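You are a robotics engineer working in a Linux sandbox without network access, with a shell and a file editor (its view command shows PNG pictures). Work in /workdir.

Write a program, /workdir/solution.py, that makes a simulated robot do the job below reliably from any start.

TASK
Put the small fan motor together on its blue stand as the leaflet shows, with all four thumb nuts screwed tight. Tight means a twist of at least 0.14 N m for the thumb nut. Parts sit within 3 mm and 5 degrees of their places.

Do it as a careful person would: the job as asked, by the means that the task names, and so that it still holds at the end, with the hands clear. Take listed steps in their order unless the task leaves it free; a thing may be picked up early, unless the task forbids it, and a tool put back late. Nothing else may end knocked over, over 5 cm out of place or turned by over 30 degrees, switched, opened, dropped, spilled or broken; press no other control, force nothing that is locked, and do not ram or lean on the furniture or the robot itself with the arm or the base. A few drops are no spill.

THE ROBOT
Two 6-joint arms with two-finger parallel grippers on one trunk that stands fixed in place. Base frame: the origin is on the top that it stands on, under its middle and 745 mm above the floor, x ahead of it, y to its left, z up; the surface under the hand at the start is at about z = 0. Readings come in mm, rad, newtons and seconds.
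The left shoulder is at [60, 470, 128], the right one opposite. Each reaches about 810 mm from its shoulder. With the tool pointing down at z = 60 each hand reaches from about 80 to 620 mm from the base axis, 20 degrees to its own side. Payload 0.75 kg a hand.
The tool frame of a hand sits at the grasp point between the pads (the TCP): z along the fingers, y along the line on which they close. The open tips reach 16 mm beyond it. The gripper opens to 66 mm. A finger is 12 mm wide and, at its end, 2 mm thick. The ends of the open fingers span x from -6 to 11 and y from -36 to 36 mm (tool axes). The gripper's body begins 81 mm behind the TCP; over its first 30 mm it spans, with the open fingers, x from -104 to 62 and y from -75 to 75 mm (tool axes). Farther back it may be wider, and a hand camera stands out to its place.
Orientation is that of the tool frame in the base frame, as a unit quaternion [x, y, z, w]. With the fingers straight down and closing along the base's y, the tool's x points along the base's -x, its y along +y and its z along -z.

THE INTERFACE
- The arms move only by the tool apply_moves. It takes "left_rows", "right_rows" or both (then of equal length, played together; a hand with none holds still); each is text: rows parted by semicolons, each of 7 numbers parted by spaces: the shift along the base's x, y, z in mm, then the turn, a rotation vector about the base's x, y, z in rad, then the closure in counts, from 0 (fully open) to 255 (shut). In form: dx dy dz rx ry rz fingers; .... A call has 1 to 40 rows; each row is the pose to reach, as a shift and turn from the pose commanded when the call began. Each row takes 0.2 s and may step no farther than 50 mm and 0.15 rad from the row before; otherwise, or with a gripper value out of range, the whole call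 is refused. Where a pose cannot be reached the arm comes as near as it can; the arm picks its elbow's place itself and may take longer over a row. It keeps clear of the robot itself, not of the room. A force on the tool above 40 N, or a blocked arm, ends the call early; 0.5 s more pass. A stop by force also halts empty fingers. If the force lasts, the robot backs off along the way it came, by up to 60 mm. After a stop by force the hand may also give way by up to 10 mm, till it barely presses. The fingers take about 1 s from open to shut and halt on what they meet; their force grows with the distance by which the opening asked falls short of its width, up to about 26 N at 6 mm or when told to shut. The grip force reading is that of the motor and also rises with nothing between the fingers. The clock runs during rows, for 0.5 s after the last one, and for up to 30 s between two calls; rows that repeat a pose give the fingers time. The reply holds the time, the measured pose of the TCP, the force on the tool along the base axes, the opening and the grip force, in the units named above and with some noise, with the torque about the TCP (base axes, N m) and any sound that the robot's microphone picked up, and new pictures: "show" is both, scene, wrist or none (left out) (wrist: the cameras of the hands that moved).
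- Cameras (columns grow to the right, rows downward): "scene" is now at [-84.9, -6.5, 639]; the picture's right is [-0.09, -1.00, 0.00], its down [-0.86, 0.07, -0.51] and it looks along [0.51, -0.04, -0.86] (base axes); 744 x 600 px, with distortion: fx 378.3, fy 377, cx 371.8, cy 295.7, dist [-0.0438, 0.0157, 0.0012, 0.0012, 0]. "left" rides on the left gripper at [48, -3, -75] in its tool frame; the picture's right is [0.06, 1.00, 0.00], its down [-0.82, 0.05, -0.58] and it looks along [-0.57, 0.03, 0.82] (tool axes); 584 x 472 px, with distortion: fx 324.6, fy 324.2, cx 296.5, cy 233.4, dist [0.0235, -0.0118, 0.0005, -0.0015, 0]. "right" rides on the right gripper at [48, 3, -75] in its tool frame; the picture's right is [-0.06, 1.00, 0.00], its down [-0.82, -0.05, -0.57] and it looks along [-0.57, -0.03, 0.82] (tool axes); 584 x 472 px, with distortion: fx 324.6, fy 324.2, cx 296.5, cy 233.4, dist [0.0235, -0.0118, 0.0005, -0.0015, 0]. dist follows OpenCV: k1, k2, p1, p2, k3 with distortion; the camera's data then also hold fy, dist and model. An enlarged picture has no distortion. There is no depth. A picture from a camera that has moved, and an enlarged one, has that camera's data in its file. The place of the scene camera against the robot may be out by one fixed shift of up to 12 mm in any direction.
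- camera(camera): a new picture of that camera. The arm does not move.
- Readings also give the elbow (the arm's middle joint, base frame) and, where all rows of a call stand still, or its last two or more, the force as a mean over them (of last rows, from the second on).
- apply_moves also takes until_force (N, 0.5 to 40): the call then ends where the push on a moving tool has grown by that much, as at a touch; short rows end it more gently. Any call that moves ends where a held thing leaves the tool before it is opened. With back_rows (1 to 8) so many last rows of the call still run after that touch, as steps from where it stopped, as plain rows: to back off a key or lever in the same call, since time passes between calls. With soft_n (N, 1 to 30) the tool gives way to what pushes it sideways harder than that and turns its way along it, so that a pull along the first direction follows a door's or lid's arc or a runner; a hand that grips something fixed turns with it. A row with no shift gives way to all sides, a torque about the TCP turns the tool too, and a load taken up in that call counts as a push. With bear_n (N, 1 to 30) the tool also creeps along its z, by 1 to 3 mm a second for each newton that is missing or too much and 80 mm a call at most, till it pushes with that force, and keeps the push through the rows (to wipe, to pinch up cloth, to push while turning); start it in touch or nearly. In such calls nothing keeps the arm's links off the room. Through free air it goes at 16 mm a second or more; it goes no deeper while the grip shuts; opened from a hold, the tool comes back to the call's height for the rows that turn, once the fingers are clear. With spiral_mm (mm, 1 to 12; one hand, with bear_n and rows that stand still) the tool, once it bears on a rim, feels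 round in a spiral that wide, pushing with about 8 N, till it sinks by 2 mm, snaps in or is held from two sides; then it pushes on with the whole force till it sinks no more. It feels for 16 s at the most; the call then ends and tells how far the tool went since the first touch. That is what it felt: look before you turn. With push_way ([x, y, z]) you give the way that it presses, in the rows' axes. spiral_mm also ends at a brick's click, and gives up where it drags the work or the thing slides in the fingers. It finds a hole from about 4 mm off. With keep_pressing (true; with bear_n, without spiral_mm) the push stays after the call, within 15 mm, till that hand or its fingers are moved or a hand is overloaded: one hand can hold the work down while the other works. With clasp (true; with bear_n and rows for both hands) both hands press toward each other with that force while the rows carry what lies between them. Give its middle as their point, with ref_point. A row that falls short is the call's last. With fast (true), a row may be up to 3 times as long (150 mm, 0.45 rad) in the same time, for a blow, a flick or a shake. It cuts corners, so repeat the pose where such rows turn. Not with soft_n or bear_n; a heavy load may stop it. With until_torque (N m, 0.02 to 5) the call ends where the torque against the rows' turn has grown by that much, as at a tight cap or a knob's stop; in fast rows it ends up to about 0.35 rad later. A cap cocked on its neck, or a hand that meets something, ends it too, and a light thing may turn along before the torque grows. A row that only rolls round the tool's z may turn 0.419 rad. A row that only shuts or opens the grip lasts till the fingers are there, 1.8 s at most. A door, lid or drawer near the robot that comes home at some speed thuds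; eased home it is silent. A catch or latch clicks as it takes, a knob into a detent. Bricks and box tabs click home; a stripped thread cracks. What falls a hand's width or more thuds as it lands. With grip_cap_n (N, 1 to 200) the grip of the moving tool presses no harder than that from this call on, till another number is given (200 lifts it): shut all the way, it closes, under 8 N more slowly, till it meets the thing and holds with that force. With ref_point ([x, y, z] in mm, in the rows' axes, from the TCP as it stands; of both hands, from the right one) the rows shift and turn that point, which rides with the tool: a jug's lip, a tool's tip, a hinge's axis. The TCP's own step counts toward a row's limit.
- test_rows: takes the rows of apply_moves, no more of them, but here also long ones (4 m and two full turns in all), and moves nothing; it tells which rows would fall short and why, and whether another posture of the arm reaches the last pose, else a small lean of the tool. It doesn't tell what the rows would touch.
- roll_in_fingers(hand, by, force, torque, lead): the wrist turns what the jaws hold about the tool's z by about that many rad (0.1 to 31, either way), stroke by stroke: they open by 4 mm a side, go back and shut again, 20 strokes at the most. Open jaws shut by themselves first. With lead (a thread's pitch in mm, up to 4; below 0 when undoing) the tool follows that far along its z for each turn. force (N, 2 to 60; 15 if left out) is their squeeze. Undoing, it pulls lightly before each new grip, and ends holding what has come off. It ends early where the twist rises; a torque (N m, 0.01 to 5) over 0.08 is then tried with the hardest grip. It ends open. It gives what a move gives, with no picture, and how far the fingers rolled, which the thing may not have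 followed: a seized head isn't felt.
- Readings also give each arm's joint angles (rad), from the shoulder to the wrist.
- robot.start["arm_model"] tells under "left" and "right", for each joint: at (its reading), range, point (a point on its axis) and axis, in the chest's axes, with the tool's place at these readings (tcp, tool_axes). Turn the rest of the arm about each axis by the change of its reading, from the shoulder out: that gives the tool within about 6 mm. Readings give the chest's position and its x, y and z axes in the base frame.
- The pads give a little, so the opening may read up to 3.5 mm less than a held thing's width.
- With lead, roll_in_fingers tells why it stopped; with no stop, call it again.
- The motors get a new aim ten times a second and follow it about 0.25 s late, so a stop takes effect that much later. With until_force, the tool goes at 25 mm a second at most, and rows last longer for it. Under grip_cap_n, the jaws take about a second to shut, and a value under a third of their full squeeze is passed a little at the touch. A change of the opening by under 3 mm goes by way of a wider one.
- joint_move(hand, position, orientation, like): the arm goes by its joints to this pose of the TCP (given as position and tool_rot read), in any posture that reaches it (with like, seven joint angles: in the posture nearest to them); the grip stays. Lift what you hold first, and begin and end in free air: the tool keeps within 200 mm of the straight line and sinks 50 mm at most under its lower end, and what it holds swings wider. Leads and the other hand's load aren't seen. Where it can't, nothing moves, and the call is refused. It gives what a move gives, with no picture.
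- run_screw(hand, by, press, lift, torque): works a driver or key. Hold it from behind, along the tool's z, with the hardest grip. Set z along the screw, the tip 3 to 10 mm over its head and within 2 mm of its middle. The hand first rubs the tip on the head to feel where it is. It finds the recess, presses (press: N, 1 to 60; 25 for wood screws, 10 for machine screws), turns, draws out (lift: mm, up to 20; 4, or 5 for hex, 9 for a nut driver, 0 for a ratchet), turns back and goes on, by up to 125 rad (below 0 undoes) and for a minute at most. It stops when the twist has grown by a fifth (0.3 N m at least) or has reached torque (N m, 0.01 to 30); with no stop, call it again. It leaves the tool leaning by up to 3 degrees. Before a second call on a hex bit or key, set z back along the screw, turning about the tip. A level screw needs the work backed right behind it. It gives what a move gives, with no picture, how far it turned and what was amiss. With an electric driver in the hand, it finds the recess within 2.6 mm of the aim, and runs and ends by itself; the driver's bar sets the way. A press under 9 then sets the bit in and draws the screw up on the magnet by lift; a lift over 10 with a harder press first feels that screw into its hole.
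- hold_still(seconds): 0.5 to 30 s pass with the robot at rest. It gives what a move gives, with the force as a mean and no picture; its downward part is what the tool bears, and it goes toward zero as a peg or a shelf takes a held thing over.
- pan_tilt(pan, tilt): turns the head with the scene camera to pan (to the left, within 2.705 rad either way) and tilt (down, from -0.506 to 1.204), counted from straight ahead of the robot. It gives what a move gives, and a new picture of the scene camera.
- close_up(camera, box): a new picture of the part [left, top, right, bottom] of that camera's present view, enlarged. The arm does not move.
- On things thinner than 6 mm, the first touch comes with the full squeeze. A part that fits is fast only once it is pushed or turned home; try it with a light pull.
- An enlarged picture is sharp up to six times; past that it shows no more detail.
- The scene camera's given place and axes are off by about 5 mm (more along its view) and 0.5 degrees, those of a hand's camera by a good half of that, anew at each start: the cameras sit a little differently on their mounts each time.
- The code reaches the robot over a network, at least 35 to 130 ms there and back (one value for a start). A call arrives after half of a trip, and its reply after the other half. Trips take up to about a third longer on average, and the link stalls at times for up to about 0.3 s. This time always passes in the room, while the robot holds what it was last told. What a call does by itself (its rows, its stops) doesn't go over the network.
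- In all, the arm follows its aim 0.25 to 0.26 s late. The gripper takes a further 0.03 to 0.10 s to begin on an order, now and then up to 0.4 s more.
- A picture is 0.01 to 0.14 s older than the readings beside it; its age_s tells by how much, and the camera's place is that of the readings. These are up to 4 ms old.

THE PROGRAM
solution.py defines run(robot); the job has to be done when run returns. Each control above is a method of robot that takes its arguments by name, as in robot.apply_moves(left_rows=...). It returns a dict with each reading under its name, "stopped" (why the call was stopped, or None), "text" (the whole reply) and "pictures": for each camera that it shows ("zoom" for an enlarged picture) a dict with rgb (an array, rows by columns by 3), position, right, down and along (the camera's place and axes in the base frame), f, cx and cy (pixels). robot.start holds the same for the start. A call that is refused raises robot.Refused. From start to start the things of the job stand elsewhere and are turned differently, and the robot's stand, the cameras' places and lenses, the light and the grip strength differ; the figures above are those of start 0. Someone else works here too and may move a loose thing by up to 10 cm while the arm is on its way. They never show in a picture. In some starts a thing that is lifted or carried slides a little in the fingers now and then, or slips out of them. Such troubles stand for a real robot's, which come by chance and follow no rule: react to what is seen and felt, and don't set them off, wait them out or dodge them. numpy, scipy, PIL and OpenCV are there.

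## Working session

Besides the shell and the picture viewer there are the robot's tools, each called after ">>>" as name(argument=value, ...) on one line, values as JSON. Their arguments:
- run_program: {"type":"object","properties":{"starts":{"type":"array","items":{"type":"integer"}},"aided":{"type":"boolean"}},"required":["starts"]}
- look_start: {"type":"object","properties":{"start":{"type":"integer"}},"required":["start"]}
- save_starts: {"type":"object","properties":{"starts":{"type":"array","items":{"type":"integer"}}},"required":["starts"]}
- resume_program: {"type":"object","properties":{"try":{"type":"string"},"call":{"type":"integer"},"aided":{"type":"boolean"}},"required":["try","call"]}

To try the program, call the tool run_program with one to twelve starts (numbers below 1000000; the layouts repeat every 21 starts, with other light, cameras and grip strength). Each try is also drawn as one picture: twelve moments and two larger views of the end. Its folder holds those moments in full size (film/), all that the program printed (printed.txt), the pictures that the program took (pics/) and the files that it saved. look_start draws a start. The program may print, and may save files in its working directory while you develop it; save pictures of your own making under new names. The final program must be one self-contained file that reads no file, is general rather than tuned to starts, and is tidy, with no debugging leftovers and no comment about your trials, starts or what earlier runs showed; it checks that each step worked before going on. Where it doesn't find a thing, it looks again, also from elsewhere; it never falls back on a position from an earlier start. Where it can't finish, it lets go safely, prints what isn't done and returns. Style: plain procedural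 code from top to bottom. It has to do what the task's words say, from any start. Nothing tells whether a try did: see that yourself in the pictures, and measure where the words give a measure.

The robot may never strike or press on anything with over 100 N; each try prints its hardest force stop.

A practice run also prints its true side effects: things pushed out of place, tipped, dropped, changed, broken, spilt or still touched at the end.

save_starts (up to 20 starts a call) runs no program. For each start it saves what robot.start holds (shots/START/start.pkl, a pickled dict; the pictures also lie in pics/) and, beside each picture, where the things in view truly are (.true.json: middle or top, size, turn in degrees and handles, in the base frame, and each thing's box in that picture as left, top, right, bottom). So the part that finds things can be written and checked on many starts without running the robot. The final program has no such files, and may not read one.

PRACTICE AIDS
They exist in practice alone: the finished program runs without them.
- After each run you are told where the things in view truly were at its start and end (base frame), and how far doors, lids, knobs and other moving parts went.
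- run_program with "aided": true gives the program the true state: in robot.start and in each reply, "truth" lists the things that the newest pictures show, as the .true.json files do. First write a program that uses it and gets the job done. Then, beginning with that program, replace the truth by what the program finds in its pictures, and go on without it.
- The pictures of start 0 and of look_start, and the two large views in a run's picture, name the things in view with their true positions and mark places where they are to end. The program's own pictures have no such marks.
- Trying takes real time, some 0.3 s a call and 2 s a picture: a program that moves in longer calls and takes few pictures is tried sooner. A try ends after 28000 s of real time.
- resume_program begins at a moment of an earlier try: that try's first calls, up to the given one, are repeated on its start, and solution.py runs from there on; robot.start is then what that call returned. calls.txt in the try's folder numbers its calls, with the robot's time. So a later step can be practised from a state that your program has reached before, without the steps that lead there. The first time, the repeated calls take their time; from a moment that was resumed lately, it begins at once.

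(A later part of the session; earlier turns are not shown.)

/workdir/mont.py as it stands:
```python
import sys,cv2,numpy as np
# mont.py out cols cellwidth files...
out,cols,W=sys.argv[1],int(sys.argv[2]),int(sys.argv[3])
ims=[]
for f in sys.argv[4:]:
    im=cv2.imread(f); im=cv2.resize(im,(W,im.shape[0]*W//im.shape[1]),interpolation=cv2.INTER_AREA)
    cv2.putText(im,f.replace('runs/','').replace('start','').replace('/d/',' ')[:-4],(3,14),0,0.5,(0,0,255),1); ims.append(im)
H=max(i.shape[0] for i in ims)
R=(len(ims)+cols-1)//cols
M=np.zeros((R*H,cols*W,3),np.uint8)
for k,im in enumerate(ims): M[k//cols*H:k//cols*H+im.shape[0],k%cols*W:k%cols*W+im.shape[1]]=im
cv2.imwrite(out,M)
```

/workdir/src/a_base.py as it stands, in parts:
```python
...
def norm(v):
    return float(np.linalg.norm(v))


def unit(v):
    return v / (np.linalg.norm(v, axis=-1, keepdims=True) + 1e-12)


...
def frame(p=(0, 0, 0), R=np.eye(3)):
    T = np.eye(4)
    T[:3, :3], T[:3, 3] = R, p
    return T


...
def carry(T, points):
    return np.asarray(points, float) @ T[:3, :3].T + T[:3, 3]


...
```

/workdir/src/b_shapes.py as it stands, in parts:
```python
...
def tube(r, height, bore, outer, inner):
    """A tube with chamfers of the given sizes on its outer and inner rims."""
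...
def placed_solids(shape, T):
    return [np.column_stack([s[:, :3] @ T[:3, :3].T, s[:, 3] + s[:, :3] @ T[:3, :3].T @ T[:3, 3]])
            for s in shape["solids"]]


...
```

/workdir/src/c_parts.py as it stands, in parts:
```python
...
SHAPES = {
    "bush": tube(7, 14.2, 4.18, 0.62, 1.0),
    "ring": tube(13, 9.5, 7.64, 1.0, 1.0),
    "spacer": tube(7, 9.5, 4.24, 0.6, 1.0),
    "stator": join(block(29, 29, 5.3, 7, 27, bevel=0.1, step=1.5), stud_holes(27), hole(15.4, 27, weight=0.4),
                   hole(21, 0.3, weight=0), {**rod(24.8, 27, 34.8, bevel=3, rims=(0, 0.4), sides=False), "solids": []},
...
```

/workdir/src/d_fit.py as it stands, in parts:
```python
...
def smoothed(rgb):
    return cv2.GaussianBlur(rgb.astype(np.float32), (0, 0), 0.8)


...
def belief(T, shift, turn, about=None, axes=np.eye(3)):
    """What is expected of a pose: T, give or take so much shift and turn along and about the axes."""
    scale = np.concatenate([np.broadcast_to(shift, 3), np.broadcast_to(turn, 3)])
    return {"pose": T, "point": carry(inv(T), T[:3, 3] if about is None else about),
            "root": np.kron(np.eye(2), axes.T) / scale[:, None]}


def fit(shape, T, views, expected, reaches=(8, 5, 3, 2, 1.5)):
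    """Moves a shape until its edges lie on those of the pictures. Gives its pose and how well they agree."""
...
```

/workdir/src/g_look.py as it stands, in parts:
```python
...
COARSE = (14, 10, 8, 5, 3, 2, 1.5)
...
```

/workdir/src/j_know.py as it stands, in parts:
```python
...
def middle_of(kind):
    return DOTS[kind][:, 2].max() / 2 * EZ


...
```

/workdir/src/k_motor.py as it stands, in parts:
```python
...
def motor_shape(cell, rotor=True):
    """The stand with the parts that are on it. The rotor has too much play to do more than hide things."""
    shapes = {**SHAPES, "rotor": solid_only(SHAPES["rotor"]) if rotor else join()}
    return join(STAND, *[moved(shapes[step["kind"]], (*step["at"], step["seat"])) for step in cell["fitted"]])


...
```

```bash
cd /workdir && awk '$1>=66 && $1<=166' runs/024_start3/printed.txt | cut -c1-130 | grep -v -E "^ *[0-9.]+ (travel|lying)"; echo; awk '$1>=80 && $1<=140' runs/024_start11/printed.txt | cut -c1-130 | grep -v -E "^ *[0-9.]+ (travel|lying)"; ls runs/024_start3/d | awk -F_ '$1>85 && $1<125' | grep jpg | tr '\n' ' '; ls runs/024_start11/d | awk -F_ '$1>95 && $1<130' | grep jpg| tr '\n' ' '
```

```text
  66.1 inspect bush 0.67 [156.1  88.7   7.3] [-0.3 -0.7  1. ] lean 0
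  66.1 PLAN bush {'hand': 'right', 'tilt': 35, 'width': 32, 'direct': np.True_} turn 105 cost 22
  75.3 poise short -0.9 drag 0.75 bias [-0.8 -4.3  1.   2.5 -0.6 -1.3] q [ 1.3  0.5  1.5  0.6  0.6 -1. ]
  75.3 steady 0 [ 0.1 -0.2] [ 0.1 -0.1  0.3]
  77.3 at grasp [ 0.9 -0.4 -0.4] depth -0.2
  78.9 shut 13.4 33.5
  80.5 held bush w 13.4 0.79 0.78 0.77 0.56 [0.1 0.2 0.3] [-0. -0.  0.]
  80.5 place right (0, 0) 300 cost 20.8
  86.2 held bush w 13.4 0.78 0.77 0.73 0.53 [ 0.2  0.  -0.2] [ 0.  0. -0.]
  94.2 poise short -0.9 drag 0.70 bias [-0.6 -2.4  0.4  3.5 -0.6 -4.1] q [ 1.1  0.4  1.6 -0.3  0.6  0.5]
  94.2 motor 0.79 [-0.4  0.2 -0.1] [0. 0. 0.]
  94.2 held bush w 13.3 0.39 0.38 0.32 0.24 [ 0.2 -0.  -0.4] [-0.  0.  0.]
  94.2 steady 0 [ 0.2 -0.3] [-0.   0.2 -0.3]
  98.4 ENTER bush 38 try 0 depth -0.9 [ 0.7  1.8 38.9] [-0.4 -0.3] F [-3.1, -5.3, 10.8]
 101.5 poise short -0.7 drag 0.71 bias [-0.6 -2.4  0.4  3.5 -0.6 -4.1] q [ 1.1  0.4  1.6 -0.3  0.6  0.5]
 101.5 motor 0.79 [-0.1  0.1  0. ] [ 0. -0.  0.]
 101.5 held bush w 13.4 0.33 0.32 0.29 0.28 [-0.   0.   0.1] [-0.  0.  0.]
 118.8 steady 6 [0.1 0.6] [-0.3  0.  -0.3]
 122.3 ENTER bush 38 try 1 depth -0.8 [ 1.9  2.6 38.8] [-0.4 -0.6] F [-2.6, -5.7, 9.6]
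 125.3 poise short 0.6 drag 0.78 bias [-0.6 -2.4  0.4 -2.5  0.1 -4.1] q [ 1.1  0.4  1.6 -0.3  0.6  0.5]
 125.3 motor 0.80 [-0.2  0.2 -0.2] [ 0.  -0.1 -0. ]
 125.3 held bush w 13.3 0.37 0.36 0.32 0.31 [-0. -0. -0.] [-0.  0.  0.]
 131.5 steady 2 [-0.5  0.2] [ 0.2  1.1 -0.9]
 135.0 ENTER bush 38 try 2 depth -1.1 [ 2.2  1.8 39.1] [-1.5 -0.1] F [-3.3, -4.8, 10.8]
 138.0 poise short -0.0 drag 0.74 bias [-0.6 -2.4  0.4 -3.2 -2.4 -4.1] q [ 1.1  0.4  1.6 -0.3  0.6  0.5]
 138.0 motor 0.79 [-0.2  0.2  0. ] [ 0.  0. -0.]
 138.0 held bush w 13.3 0.42 0.41 0.35 0.22 [ 0.5 -0.1 -1.1] [-0.  0.  0.]
 144.2 steady 2 [-0.3  0.3] [ 0.   0.1 -0. ]
 147.7 ENTER bush 38 try 3 depth -1.3 [ 2.3  4.  39.3] [-0.5 -0.3] F [-4.7, -10.0, 9.9]
 153.6 poise short -1.8 drag 0.64 bias [-1.9 -2.   1.9  2.8 -0.8 -5. ] q [ 1.1  0.4  1.6 -0.3  0.6  0.5]
 153.6 motor 0.76 [-0.3  0.2 -0.1] [-0.  0. -0.]
 153.6 held bush w 13.3 0.41 0.40 0.32 0.30 [-0.6  0.1  1.1] [-0.  0.  0.]
 156.9 steady 1 [-0.4 -0.1] [ 0.2 -0.6  0.1]
 160.4 ENTER bush 38 try 4 depth 0.0 [-0.8 -0.2 38. ] [0.5 0.3] F [-4.9, -7.7, 10.3]
 163.4 poise short -0.9 drag 0.61 bias [-1.9 -2.   1.9 -0.1  0.6 -5. ] q [ 1.1  0.4  1.6 -0.3  0.6  0.5]
 163.4 motor 0.80 [-0.1  0.2 -0.1] [ 0.1  0.  -0.1]
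 163.4 held bush w 13.3 0.33 0.32 0.29 0.29 [-0.1 -0.   0.2] [ 0.  0. -0.]
 163.4 steady 0 [-0.1 -0.1] [ 0.   0.3 -0.2]
 165.8 ENTER bush 38 try 5 depth 3.0 [-0.7 -0.9 35. ] [-0.1  0.3] F [-1.4, -3.3, 4.5]
 165.8 held bush w 13.3 0.30 0.29 0.24 0.24 [ 0. -0. -0.] [-0.  0.  0.]
 165.8 LOWERED bush left 1.0 stuck 0 [-0.7 -0.9 35. ] [-0.1  0.3] F [-1.4, -3.3, 4.5]

  80.1 at grasp [-1.3 -0.2 -1. ] depth 1.6
  83.5 poise short -1.5 drag 0.78 bias [-0.2 -5.8  1.3  2.3 -0.1 -2.5] q [ 1.4  0.7  1.2 -0.3  0.7  0.7]
  86.5 steady 1 [-0.1  0.4] [-0.2  0.2 -0.4]
  88.3 at grasp [ 0.6 -0.5  0.4] depth -0.7
  89.8 shut 13.4 22.5
  91.4 held bush w 13.4 0.33 0.74 0.76 0.54 [-1.6  0.3  0.8] [ 0.  -0.9 -0. ]
  91.4 place right (0, 0) 345 cost 15.6
  95.9 held bush w 13.4 0.84 0.83 0.78 0.58 [-0.2  0.   0.4] [-0. -0.  0.]
 103.9 poise short 0.1 drag 0.76 bias [ 1.1 -4.8  0.2 -0.2  1.3  0.5] q [ 1.1  0.4  1.6 -0.2  0.6  0.5]
 103.9 motor 0.77 [0.4 0.2 0.1] [ 0.1  0.  -0.1]
 103.9 held bush w 13.4 0.36 0.35 0.30 0.30 [ 0.1 -0.1 -0.3] [-0.  0.  0.]
 112.8 steady 3 [0.1 0.2] [-0.1 -0.1  0.1]
 116.3 ENTER bush 38 try 0 depth 0.7 [ 0.3  0.3 37.3] [ 0.  -0.1] F [-4.1, -7.0, 9.4]
 119.2 poise short 0.7 drag 0.78 bias [ 1.1 -4.8  0.2  0.7 -1.2  0.5] q [ 1.1  0.4  1.6 -0.2  0.6  0.5]
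 119.2 motor 0.79 [ 0.1 -0.1 -0.1] [ 0.1 -0.  -0. ]
 119.2 held bush w 13.4 0.40 0.39 0.34 0.34 [-0.3  0.2  0.1] [ 0.  0. -0.]
 125.3 steady 2 [-0.2 -0.3] [ 0.6  0.3 -0.1]
 128.8 ENTER bush 38 try 1 depth 0.6 [ 0.8  1.1 37.4] [-0.4  0.6] F [-4.8, -8.8, 9.5]
 131.8 poise short -2.8 drag 0.77 bias [ 1.1 -4.8  0.2 -1.  -0.9  0.5] q [ 1.1  0.4  1.6 -0.2  0.6  0.5]
 131.8 motor 0.76 [ 0.2  0.1 -0.1] [ 0.1 -0.1  0. ]
 131.8 held bush w 13.4 0.40 0.39 0.34 0.34 [ 0.2 -0.1 -0.3] [-0. -0.  0.]
 135.1 steady 1 [ 0.4 -0.1] [-0.1  0.6 -0.4]
 138.6 ENTER bush 38 try 2 depth 0.8 [ 0.8  0.5 37.2] [-0.9  0. ] F [-3.4, -5.1, 11.0]
0086.2_held.jpg 0094.2_held.jpg 0094.2_motor.jpg 0101.5_held.jpg 0101.5_motor.jpg 0095.9_held.jpg 0103.9_held.jpg 0103.9_motor.jpg 0119.2_held.jpg 0119.2_motor.jpg 
```

```bash
cd /workdir && python3 mont.py view/a.jpg 3 500 runs/024_start3/d/{0086.2_held,0094.2_held,0094.2_motor,0165.8_held}.jpg runs/024_start11/d/{0103.9_held,0119.2_motor}.jpg
```

```text
(no output)
```

View /workdir/view/a.jpg

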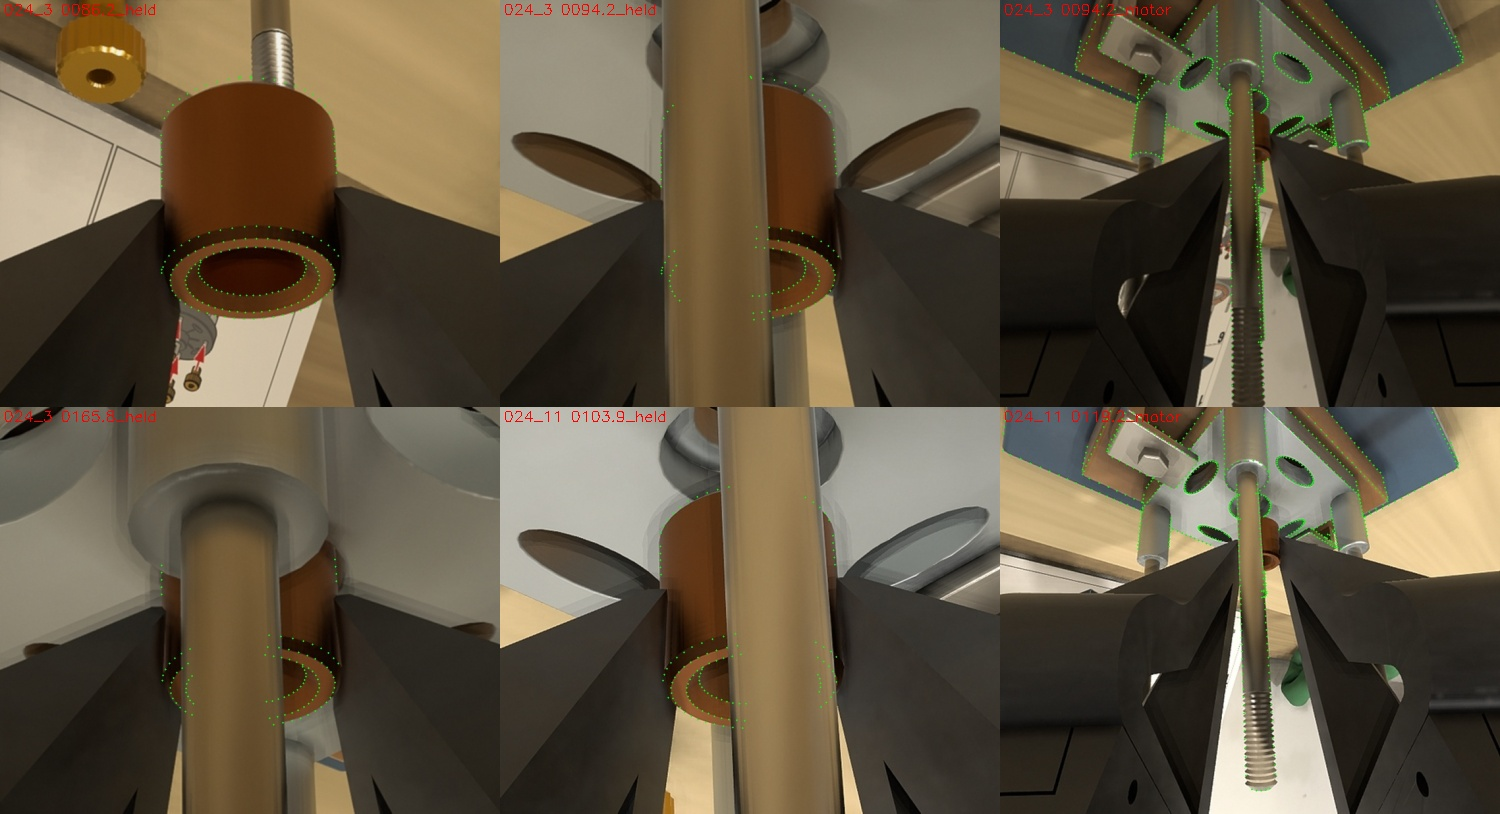

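```bash
cd /workdir && python3 mont.py view/a.jpg 3 500 runs/024_start3/d/{0819.2_nut,0973.0_nut,1163.8_motor,1186.7_nut}.jpg runs/024_start11/d/{0872.7_nut,0894.0_nut}.jpg; cat dev/lib.py | head -40; sed -n 1,200p src/d_fit.py
```

```text
import sys,pickle,json,glob,os,time
for f in sorted(glob.glob('/workdir/src/[a-y]_*.py')): exec(compile(open(f).read(),f,'exec'))
np.set_printoptions(precision=2,suppress=True,linewidth=200)
def loadpic(f):
    p=json.load(open(f[:-4]+'.json')); p={k:(np.array(v) if isinstance(v,list) else v) for k,v in p.items()}; p['rgb']=cv2.imread(f)[:,:,::-1]; return p
def rpose(r,h): return frame(r[h+'_position'],Rotation.from_quat(r[h+'_tool_rot']).as_matrix())
def overlay(v,shape,T,k=2,im=None,col=(0,255,0)):
    if im is None: im=cv2.resize(v['rgb'][:,:,::-1],None,fx=k,fy=k,interpolation=cv2.INTER_CUBIC)
    P,t,w=seen_edges(shape,T,v)
    for (u,vv),ww in zip(project(v,carry(T,P)),w): cv2.circle(im,(int(round((u+.5)*k-.5)),int(round((vv+.5)*k-.5))),1 if k>1.5 else 0,col if ww>.6 else (255,255,0),-1)
    return im
# ---------------------------------------------------------------- fitting shapes to pictures

def smoothed(rgb):
    return cv2.GaussianBlur(rgb.astype(np.float32), (0, 0), 0.8)


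def make_view(picture, pose=None):
    """A picture with its camera; pose replaces the camera's given place where it is known better."""
    given = frame(picture["position"], np.column_stack([picture[k] for k in ("right", "down", "along")]))
    given[:3, :3] = Rotation.from_matrix(given[:3, :3]).as_matrix()
    rgb = np.ascontiguousarray(picture["rgb"])
    f, cx, cy = picture["f"], picture["cx"], picture["cy"]
    if picture.get("dist") is not None:
        lens = np.array([[f, 0, cx], [0, picture["fy"], cy], [0, 0, 1]])
        rgb = cv2.undistort(rgb, lens, np.array(picture["dist"]), None, np.array([[f, 0, cx], [0, f, cy], [0, 0, 1]]))
    return {"rgb": rgb, "image": smoothed(rgb), "f": f, "c": np.array([cx, cy]),
            "given": given, "pose": given if pose is None else pose, "screens": [], "height doubt": 3.0}


def project(view, points):
    local = carry(inv(view["pose"]), points)
    return view["c"] + view["f"] * local[..., :2] / np.maximum(local[..., 2:], 1.0)


def ray(view, pixel):
    d = (np.asarray(pixel, float) - view["c"]) / view["f"]
    return unit(np.concatenate([d, np.ones(d.shape[:-1] + (1,))], -1) @ view["pose"][:3, :3].T)


def at_height(view, pixel, z):
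    d = ray(view, pixel)
    return view["pose"][:3, 3] + d * ((z - view["pose"][2, 3]) / np.minimum(d[..., 2:], -1e-3))


def in_picture(view, uv, margin=3):
    height, width = view["rgb"].shape[:2]
    return (uv >= margin).all(-1) & (uv[..., 0] < width - margin) & (uv[..., 1] < height - margin)


def seen_edges(shape, T, view):
    """Those edge points of a shape at pose T that the view can show, in the shape's axes."""
    eye = view["pose"][:3, 3]
    own_eye = carry(inv(T), eye)
    P, tangent, weight = outline(shape, own_eye)
    keep = np.flatnonzero((weight > 0) & in_picture(view, project(view, carry(T, P))))
    keep = keep[~hidden(P[keep], own_eye, shape["solids"])]
    keep = keep[~hidden(carry(T, P[keep]), eye, view["screens"])]
    return P[keep], tangent[keep], weight[keep]


def drawn(view, T, P, tangent):
    """Pixels of edge points and the directions across the edges."""
    uv = project(view, carry(T, P))
    along = unit(project(view, carry(T, P + 0.1 * tangent)) - uv)
    return uv, along[:, ::-1] * [1, -1]


def sample(image, uv):
    return cv2.remap(image, uv.astype(np.float32), None, cv2.INTER_LINEAR, borderMode=cv2.BORDER_REPLICATE)


def nearest_edges(view, uv, across, reach):
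    """For each pixel, the signed distance to the most likely edge across it, and that edge's clarity."""
    steps = np.arange(-int(reach) - 3, int(reach) + 4)
    line = uv[:, None] + steps[None, :, None] * across[:, None]
    along = across[:, None, ::-1] * [1, -1]
    left, middle, right = (sample(view["image"], line + k * along) for k in (-1.5, 0, 1.5))
    profile = (left + middle + right) / 3
    slope = np.linalg.norm(profile[:, 2:] - profile[:, :-2], axis=2) / 2
    askew = np.linalg.norm(right - left, axis=2)[:, 2:-2] / 3
    before, peak, after = slope[:, :-2], slope[:, 1:-1], slope[:, 2:]
    clarity = np.clip(peak - 1.5 * askew - 0.4, 0, None) * 100 / (profile[:, 2:-2].mean(2) + 25)
    clarity = clarity / (clarity + 5) * ((peak >= before) & (peak > after))
    best = np.argmax(clarity * np.exp(-(steps[2:-2] / reach) ** 2), 1)
    before, peak, after, clarity = (v[np.arange(len(uv)), best] for v in (before, peak, after, clarity))
    fine = 0.5 * (after - before) / np.maximum(2 * peak - before - after, 1e-6)
    return steps[2:-2][best] + fine.clip(-0.5, 0.5), clarity


def edge_rates(view, points, across, about):
    """Pixels that edge points move across their edges for a shift and for a turn about a point."""
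    local = carry(inv(view["pose"]), points)
    slant = -(across * local[:, :2]).sum(1) / local[:, 2]
    rate = (np.column_stack([across, slant]) * (view["f"] / local[:, 2:])) @ view["pose"][:3, :3].T
    return np.hstack([rate, np.cross(points - about, rate)])


def belief(T, shift, turn, about=None, axes=np.eye(3)):
    """What is expected of a pose: T, give or take so much shift and turn along and about the axes."""
    scale = np.concatenate([np.broadcast_to(shift, 3), np.broadcast_to(turn, 3)])
    return {"pose": T, "point": carry(inv(T), T[:3, 3] if about is None else about),
            "root": np.kron(np.eye(2), axes.T) / scale[:, None]}


def fit(shape, T, views, expected, reaches=(8, 5, 3, 2, 1.5)):
    """Moves a shape until its edges lie on those of the pictures. Gives its pose and how well they agree."""
    agreement = 0.0
    for reach in reaches:
        found = []
        for view in views:
            P, tangent, weight = seen_edges(shape, T, view)
            if len(P) > 5:
                uv, across = drawn(view, T, P, tangent)
                scale = view["f"] / norm(carry(T, P.mean(0)) - view["pose"][:3, 3])
                blur = max(1.0, 0.17 * scale)
                gap, clarity = nearest_edges(view, uv, across, reach * blur)
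                found.append((view, P, across, uv + gap[:, None] * across, weight, clarity, blur))
        if not found:
            return T, 0.0
        for _ in range(4):
            about = carry(T, expected["point"])
            off = np.r_[about - carry(expected["pose"], expected["point"]), rotvec(T @ inv(expected["pose"]))]
            H = expected["root"].T @ expected["root"]
            g = -H @ off
            hits = total = 0.0
            for view, P, across, target, weight, clarity, blur in found:
                points = carry(T, P)
                miss = ((target - project(view, points)) * across).sum(1) / blur
                J = edge_rates(view, points, across, about) / blur
                w = weight * clarity / (1 + (miss / (0.5 * reach)) ** 2) ** 2 / (0.6 * reach) ** 2
                H, g = H + J.T @ (J * w[:, None]), g + J.T @ (w * miss)
                hits += across.T * (weight * np.minimum(1, 4 * clarity) * np.exp(-(miss / 1.3) ** 2)) @ across
                total += across.T * weight @ across
            step = np.linalg.solve(H, g)
            T = shifted(turned(T, step[3:], about), step[:3])
            agreement = np.sqrt(abs(np.linalg.det(hits)) / np.linalg.det(total + 4 * np.eye(2)))
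    return T, float(agreement)


def slope_maps(view, shrink):
    """The clarity of edges in eight directions, in a picture made smaller by the factor."""
    if ("slopes", shrink) not in view:
        image = cv2.resize(view["image"], None, fx=1 / shrink, fy=1 / shrink, interpolation=cv2.INTER_AREA)
        gx, gy = (cv2.Sobel(image, -1, *order) / 8 for order in ((1, 0), (0, 1)))
        xx, xy, yy = (gx * gx).sum(2), (gx * gy).sum(2), (gy * gy).sum(2)
        angles = np.arange(8) * np.pi / 8
        slopes = np.array([np.sqrt(np.abs(xx * c * c + 2 * xy * c * s + yy * s * s))
                           for c, s in zip(np.cos(angles), np.sin(angles))], np.float32)
        clear = (slopes - 1.5 * np.roll(slopes, 4, 0) - 0.5).clip(0) * 100 / (image.mean(2) + 25)
        view["slopes", shrink] = np.array([cv2.GaussianBlur(c / (c + 6), (0, 0), 1.0) for c in clear])
    return view["slopes", shrink]


def slide(shape, T, view, reach, shrink=2):
    """Searches across the line of sight, up to reach mm, for the place where the shape's edges show best."""
    P, tangent, weight = seen_edges(shape, T, view)
    if len(P) < 10:
        return T, 0.0
    thin = slice(None, None, len(P) // 500 + 1)
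    uv, across = drawn(view, T, P[thin], tangent[thin])
    eye = view["pose"][:3, 3]
    n = int(reach * view["f"] / norm(carry(T, P.mean(0)) - eye) / shrink) + 1
    maps = np.pad(slope_maps(view, shrink), ((0, 0), (n, n + 2), (n, n + 2)))
    way = np.round(np.arctan2(across[:, 1], across[:, 0]) * 8 / np.pi).astype(int) % 8
    score = np.zeros((2 * n + 1, 2 * n + 1), np.float32)
    for (u, v), k, w in zip(((uv + 0.5) / shrink).astype(int), way, weight[thin]):
        score += w * maps[k, v:v + 2 * n + 1, u:u + 2 * n + 1]
    dv, du = np.unravel_index(np.argmax(score), score.shape)
    middle = uv.mean(0)
    turn = swing(ray(view, middle), ray(view, middle + shrink * np.array([du - n, dv - n])))
    return turned(T, turn, eye), float(score.max() / weight[thin].sum())
```

View /workdir/view/a.jpg

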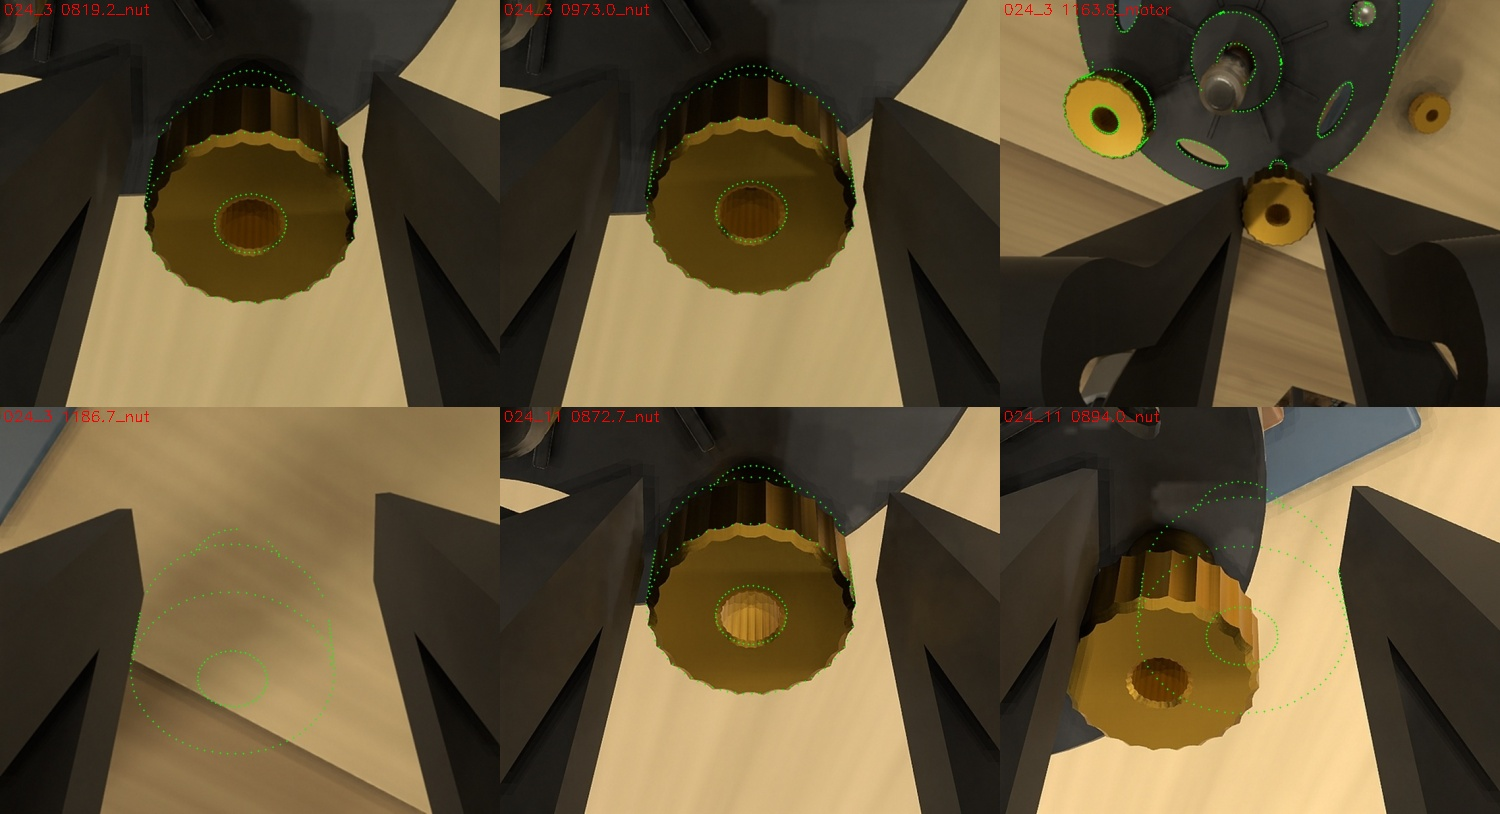

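```bash
cd /workdir && cat >> dev/lib.py <<'E'
def loadview(f):
    v,b,T=pickle.load(open(f,'rb'));v['rgb']=cv2.imdecode(b,1);v['image']=smoothed(v['rgb']);return v,T
def log(*a):pass
def draw(*a):pass
E
cat > dev/t1.py <<'E'
exec(open('/workdir/dev/lib.py').read())
# scale bias of each kind: fit freely the last fitted part in motor views
import re
for run in sorted(glob.glob('runs/024_*')):
    cells=sorted(glob.glob(run+'/d/*_cell.pkl'))
    for c0,c1 in zip(cells,cells[1:]):
        cell=pickle.load(open(c0,'rb'))
        if not cell['fitted']: continue
        fs=[f for f in sorted(glob.glob(run+'/d/*_motor.pkl')) if c0<f<c1][:1]
        for f in fs:
            v,S=loadview(f);step=cell['fitted'][-1];k=step['kind']
            T=S@frame((*step['at'],step['seat']))
            v['screens']=v['screens']+placed_solids(motor_shape({'fitted':cell['fitted'][:-1]}),S)
            U,a=fit(SHAPES[k],T,[v],belief(T,10,0.001,carry(T,middle_of(k))),COARSE[2:])
            d=carry(U,middle_of(k))-carry(T,middle_of(k));los=carry(T,middle_of(k))-v['pose'][:3,3]
            if a>.3: print(f[5:],k,'%.2f'%a,d,'along %.1f of %.0f'%(d@unit(los),norm(los)))
E
python3 dev/t1.py; grep -h " inspect" runs/02[34]*/printed.txt | sed -E 's/.*inspect (\w+) [0-9.]+ \[[^]]*\] \[([^]]*)\].*/\1 \2/' | awk '{n[$1]++;s[$1]+=$4;q[$1]+=$4*$4}END{for(k in n)print k,n[k],s[k]/n[k],sqrt(q[k]/n[k]-(s[k]/n[k])^2)}'; sed -n 1,120p src/b_shapes.py | grep -A14 -E "^def (rod|tube|hole)"
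```

```text
024_start0/d/0210.7_motor.pkl ring 0.53 [-1.22 -1.55 -7.24] along 7.3 of 181
024_start0/d/0273.6_motor.pkl stator 0.74 [-0.38  0.16 -0.1 ] along 0.1 of 161
024_start0/d/0347.1_motor.pkl rotor 0.73 [-1.07  1.04  3.71] along -4.0 of 160
024_start0/d/0418.4_motor.pkl spacer 0.53 [ 0.33 -1.69 -4.12] along 4.5 of 168
024_start0/d/0502.7_motor.pkl bell 0.82 [ 0.03 -0.01 -0.03] along 0.0 of 167
024_start0/d/0569.6_motor.pkl bush 0.63 [-1.19  1.18  1.89] along -2.5 of 154
024_start0/d/0693.2_motor.pkl cover 0.60 [-0.    0.02  0.02] along -0.0 of 123
024_start11/d/0245.9_motor.pkl bush 0.32 [1.23 0.92 0.65] along -1.6 of 105
024_start11/d/0318.3_motor.pkl ring 0.58 [ 0.75 -0.67 -1.84] along 2.0 of 175
024_start11/d/0378.2_motor.pkl stator 0.70 [-0.17  0.13  0.15] along -0.1 of 161
024_start11/d/0439.7_motor.pkl rotor 0.74 [-0.77  0.67  3.12] along -3.2 of 155
024_start11/d/0502.0_motor.pkl spacer 0.58 [ 0.14 -1.02 -0.97] along 1.3 of 165
024_start11/d/0559.4_motor.pkl bell 0.81 [ 0.01  0.01 -0.01] along 0.0 of 164
024_start11/d/0625.2_motor.pkl bush 0.71 [-1.47  1.34  2.7 ] along -3.3 of 145
024_start11/d/0775.1_motor.pkl cover 0.62 [ 0.02 -0.03  0.02] along -0.0 of 120
024_start3/d/0227.5_motor.pkl bush 0.34 [1.24 1.09 0.48] along -1.6 of 114
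024_start3/d/0281.1_motor.pkl ring 0.55 [-0.2  -0.46 -5.41] along 5.2 of 183
024_start3/d/0373.1_motor.pkl stator 0.65 [ 0.38 -0.22 -0.67] along 0.8 of 171
024_start3/d/0445.2_motor.pkl rotor 0.42 [-0.09 -0.31 -0.81] along 0.8 of 163
024_start3/d/0508.3_motor.pkl spacer 0.54 [ 0.26 -0.3  -3.25] along 3.1 of 166
024_start3/d/0575.1_motor.pkl bell 0.84 [-0.03  0.03  0.07] along -0.1 of 168
024_start3/d/0643.5_motor.pkl bush 0.63 [-1.25 -0.75  2.21] along -2.6 of 151
024_start3/d/0799.0_motor.pkl cover 0.59 [0.01 0.06 0.03] along -0.0 of 122
024_start3/d/1163.8_motor.pkl nut 0.68 [ 0.47 -0.58  1.69] along -1.8 of 115
024_start3/d/1249.5_motor.pkl nut 0.53 [ 0.33 -0.19  0.64] along -0.7 of 117
rotor 3 -3.16667 3.36683
bell 3 -1.83333 1.89268
spacer 3 -1.2 0.432049
nut 12 1.90833 0.806699
ring 19 -0.505263 1.27629
bush 10 1.66 0.598665
stator 3 -0.266667 0.62361
cover 3 0.0333333 0.262467
def rod(r, z0, z1, x=0.0, y=0.0, **options):
    return block(r, r, r, z0, z1, x, y, **options)


def hole(r, z, x=0.0, y=0.0, ry=None, up=1, step=1.0, weight=1.0):
    """The rim of a round or oval opening in a level face."""
    ry = ry or r
    count = 4 * int((r + ry) * np.pi / 4 / step + 0.55)
    a = (np.arange(count) + 0.5) * 2 * np.pi / count
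    P = np.column_stack([x + r * np.cos(a), y + ry * np.sin(a), z + 0 * a])
    T = unit(np.column_stack([-r * np.sin(a), ry * np.cos(a), 0 * a]))
    return {"creases": [creases(P, T, up * EZ, up * EZ, 0.0, weight)], "uprights": [], "solids": []}


def tube(r, height, bore, outer, inner):
    """A tube with chamfers of the given sizes on its outer and inner rims."""
    a = np.arange(0, 2 * np.pi, 2 * np.pi / int(7 * r + 0.55))
    out = np.column_stack([np.cos(a), np.sin(a), 0 * a])
    edges = []
    for up, z in ((EZ, height), (-EZ, 0)):
        for radius, depth, n1, n2 in ((r, outer, out, out + up), (r - outer, 0, out + up, up),
                                      (bore + inner, 0, up, up - out), (bore, inner, up - out, -out)):
            edges.append(creases(radius * out + z * EZ - depth * up, np.cross(EZ, out), unit(n1), unit(n2), 0.0, 1.0))
    shape = rod(r, outer, height - outer, bevel=0.0, step=0.7, rims=(0, 0))
    return {**shape, "creases": edges, "solids": rod(r, inner, height - inner, bevel=0.0)["solids"]}


def join(*shapes):
    return {key: [item for shape in shapes for item in shape[key]] for key in ("creases", "uprights", "solids")}
```

```bash
cd /workdir && cat > dev/t2.py <<'E'
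exec(open('/workdir/dev/lib.py').read())
kind=sys.argv[1];p=np.array(eval(sys.argv[2]),float)
views=[]
for run in sorted(glob.glob('runs/024_*')):
    for l in open(run+'/printed.txt'):
        w=l.split()
        if len(w)>5 and w[1] in('held','lying') and w[2]==kind and float(w[5] if w[1]=='held' else w[3])>.55:
            f='%s/d/%06.1f_%s.pkl'%(run,float(w[0]),w[1])
            if f not in views: views.append(f)
views=[loadview(f) for f in views[::max(1,len(views)//14)]]
def score(p):
    sh=tube(*p);o=[]
    for v,T in views:
        m=carry(T,middle_of(kind));U,a=fit(sh,T,[v],belief(T,5,0.01,m),(3,2,1.5))
        o.append((a,(carry(U,middle_of(kind))-m)@unit(m-v['pose'][:3,3])))
    return np.mean(o,0)
best=score(p);print(len(views),p,best)
for st in(.2,.1,.05):
  for rep in range(2):
    for d in([0,1,0,0,0],[0,0,1,0,0],[0,0,0,1,0],[0,0,0,0,1],[0,0,1,0,-1],[0,1,0,1,0]):
        for s in(1,-1):
            while True:
                q=p+s*st*np.array(d);r=score(q)
                if r[0]<=best[0]+1e-3: break
                p,best=q,r
  print(st,p,best.round(3).tolist(),flush=True)
E
(timeout 550 python3 dev/t2.py bush "(7,14.2,4.18,.62,1.0)" > /tmp/b.txt &  timeout 550 python3 dev/t2.py spacer "(7,9.5,4.24,.6,1.0)"; wait; cat /tmp/b.txt; timeout 300 python3 dev/t2.py ring "(13,9.5,7.64,1,1)")
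```

```text
18 [7.   9.5  4.24 0.6  1.  ] [0.81 0.43]
0.2 [7.   9.1  4.24 0.6  1.  ] [0.846, -0.612]
0.1 [7.   9.   4.24 0.6  1.  ] [0.85, -0.887]
0.05 [7.   9.05 4.29 0.6  1.  ] [0.857, -0.607]
18 [ 7.   14.2   4.18  0.62  1.  ] [0.84 0.13]
0.2 [ 7.   13.8   4.18  0.62  1.  ] [0.858, -0.4]
0.1 [ 7.   13.8   4.18  0.72  1.  ] [0.86, -0.823]
0.05 [ 7.   13.75  4.18  0.67  1.  ] [0.865, -0.748]
16 [13.    9.5   7.64  1.    1.  ] [ 0.75 -0.03]
0.2 [13.    9.1   7.64  1.    1.  ] [0.839, -0.427]
0.1 [13.    9.    7.64  1.    1.  ] [0.849, -0.689]
0.05 [13.    9.05  7.69  1.    1.  ] [0.857, -0.497]
```

```bash
cd /workdir && for r in runs/023_* runs/024_start0; do grep -B1 -E "ENTER bush 38" $r/printed.txt | cut -c1-120; grep -m1 " place " $r/printed.txt; done
```

```text
 129.5 steady 2 [ 0.3 -0.4] [-0.1 -0.3  0.1]
 131.3 ENTER bush 38 try 0 depth 3.4 [ 0.2 -0.  34.6] [ 0.3 -0.2] F [-3.0, 2.6, 2.9]
 111.3 place left (0, 0) 15 cost 17.7
  91.0 steady 0 [-0.  -0.1] [ 0.1 -0.  -0. ]
  95.0 ENTER bush 38 try 0 depth 3.8 [-0.3  0.1 34.2] [0.1 0.4] F [-1.8, -3.9, 7.6]
  78.9 place right (0, 0) 345 cost 14.6
  92.5 steady 1 [ 0.  -0.2] [ 0.2 -0.1 -0.2]
  94.3 ENTER bush 38 try 0 depth 4.0 [ 0.2  0.5 34. ] [-0.   0.4] F [-2.2, -3.7, 2.5]
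  75.5 place right (0, 0) 300 cost 17.2
  98.8 steady 1 [0.2 0.3] [ 0.  -0.2  0. ]
 100.6 ENTER bush 38 try 0 depth 3.7 [ 0.9  0.3 34.3] [ 0.6 -0. ] F [-2.8, 4.6, 5.6]
  81.5 place left (0, 0) 300 cost 20.7
```

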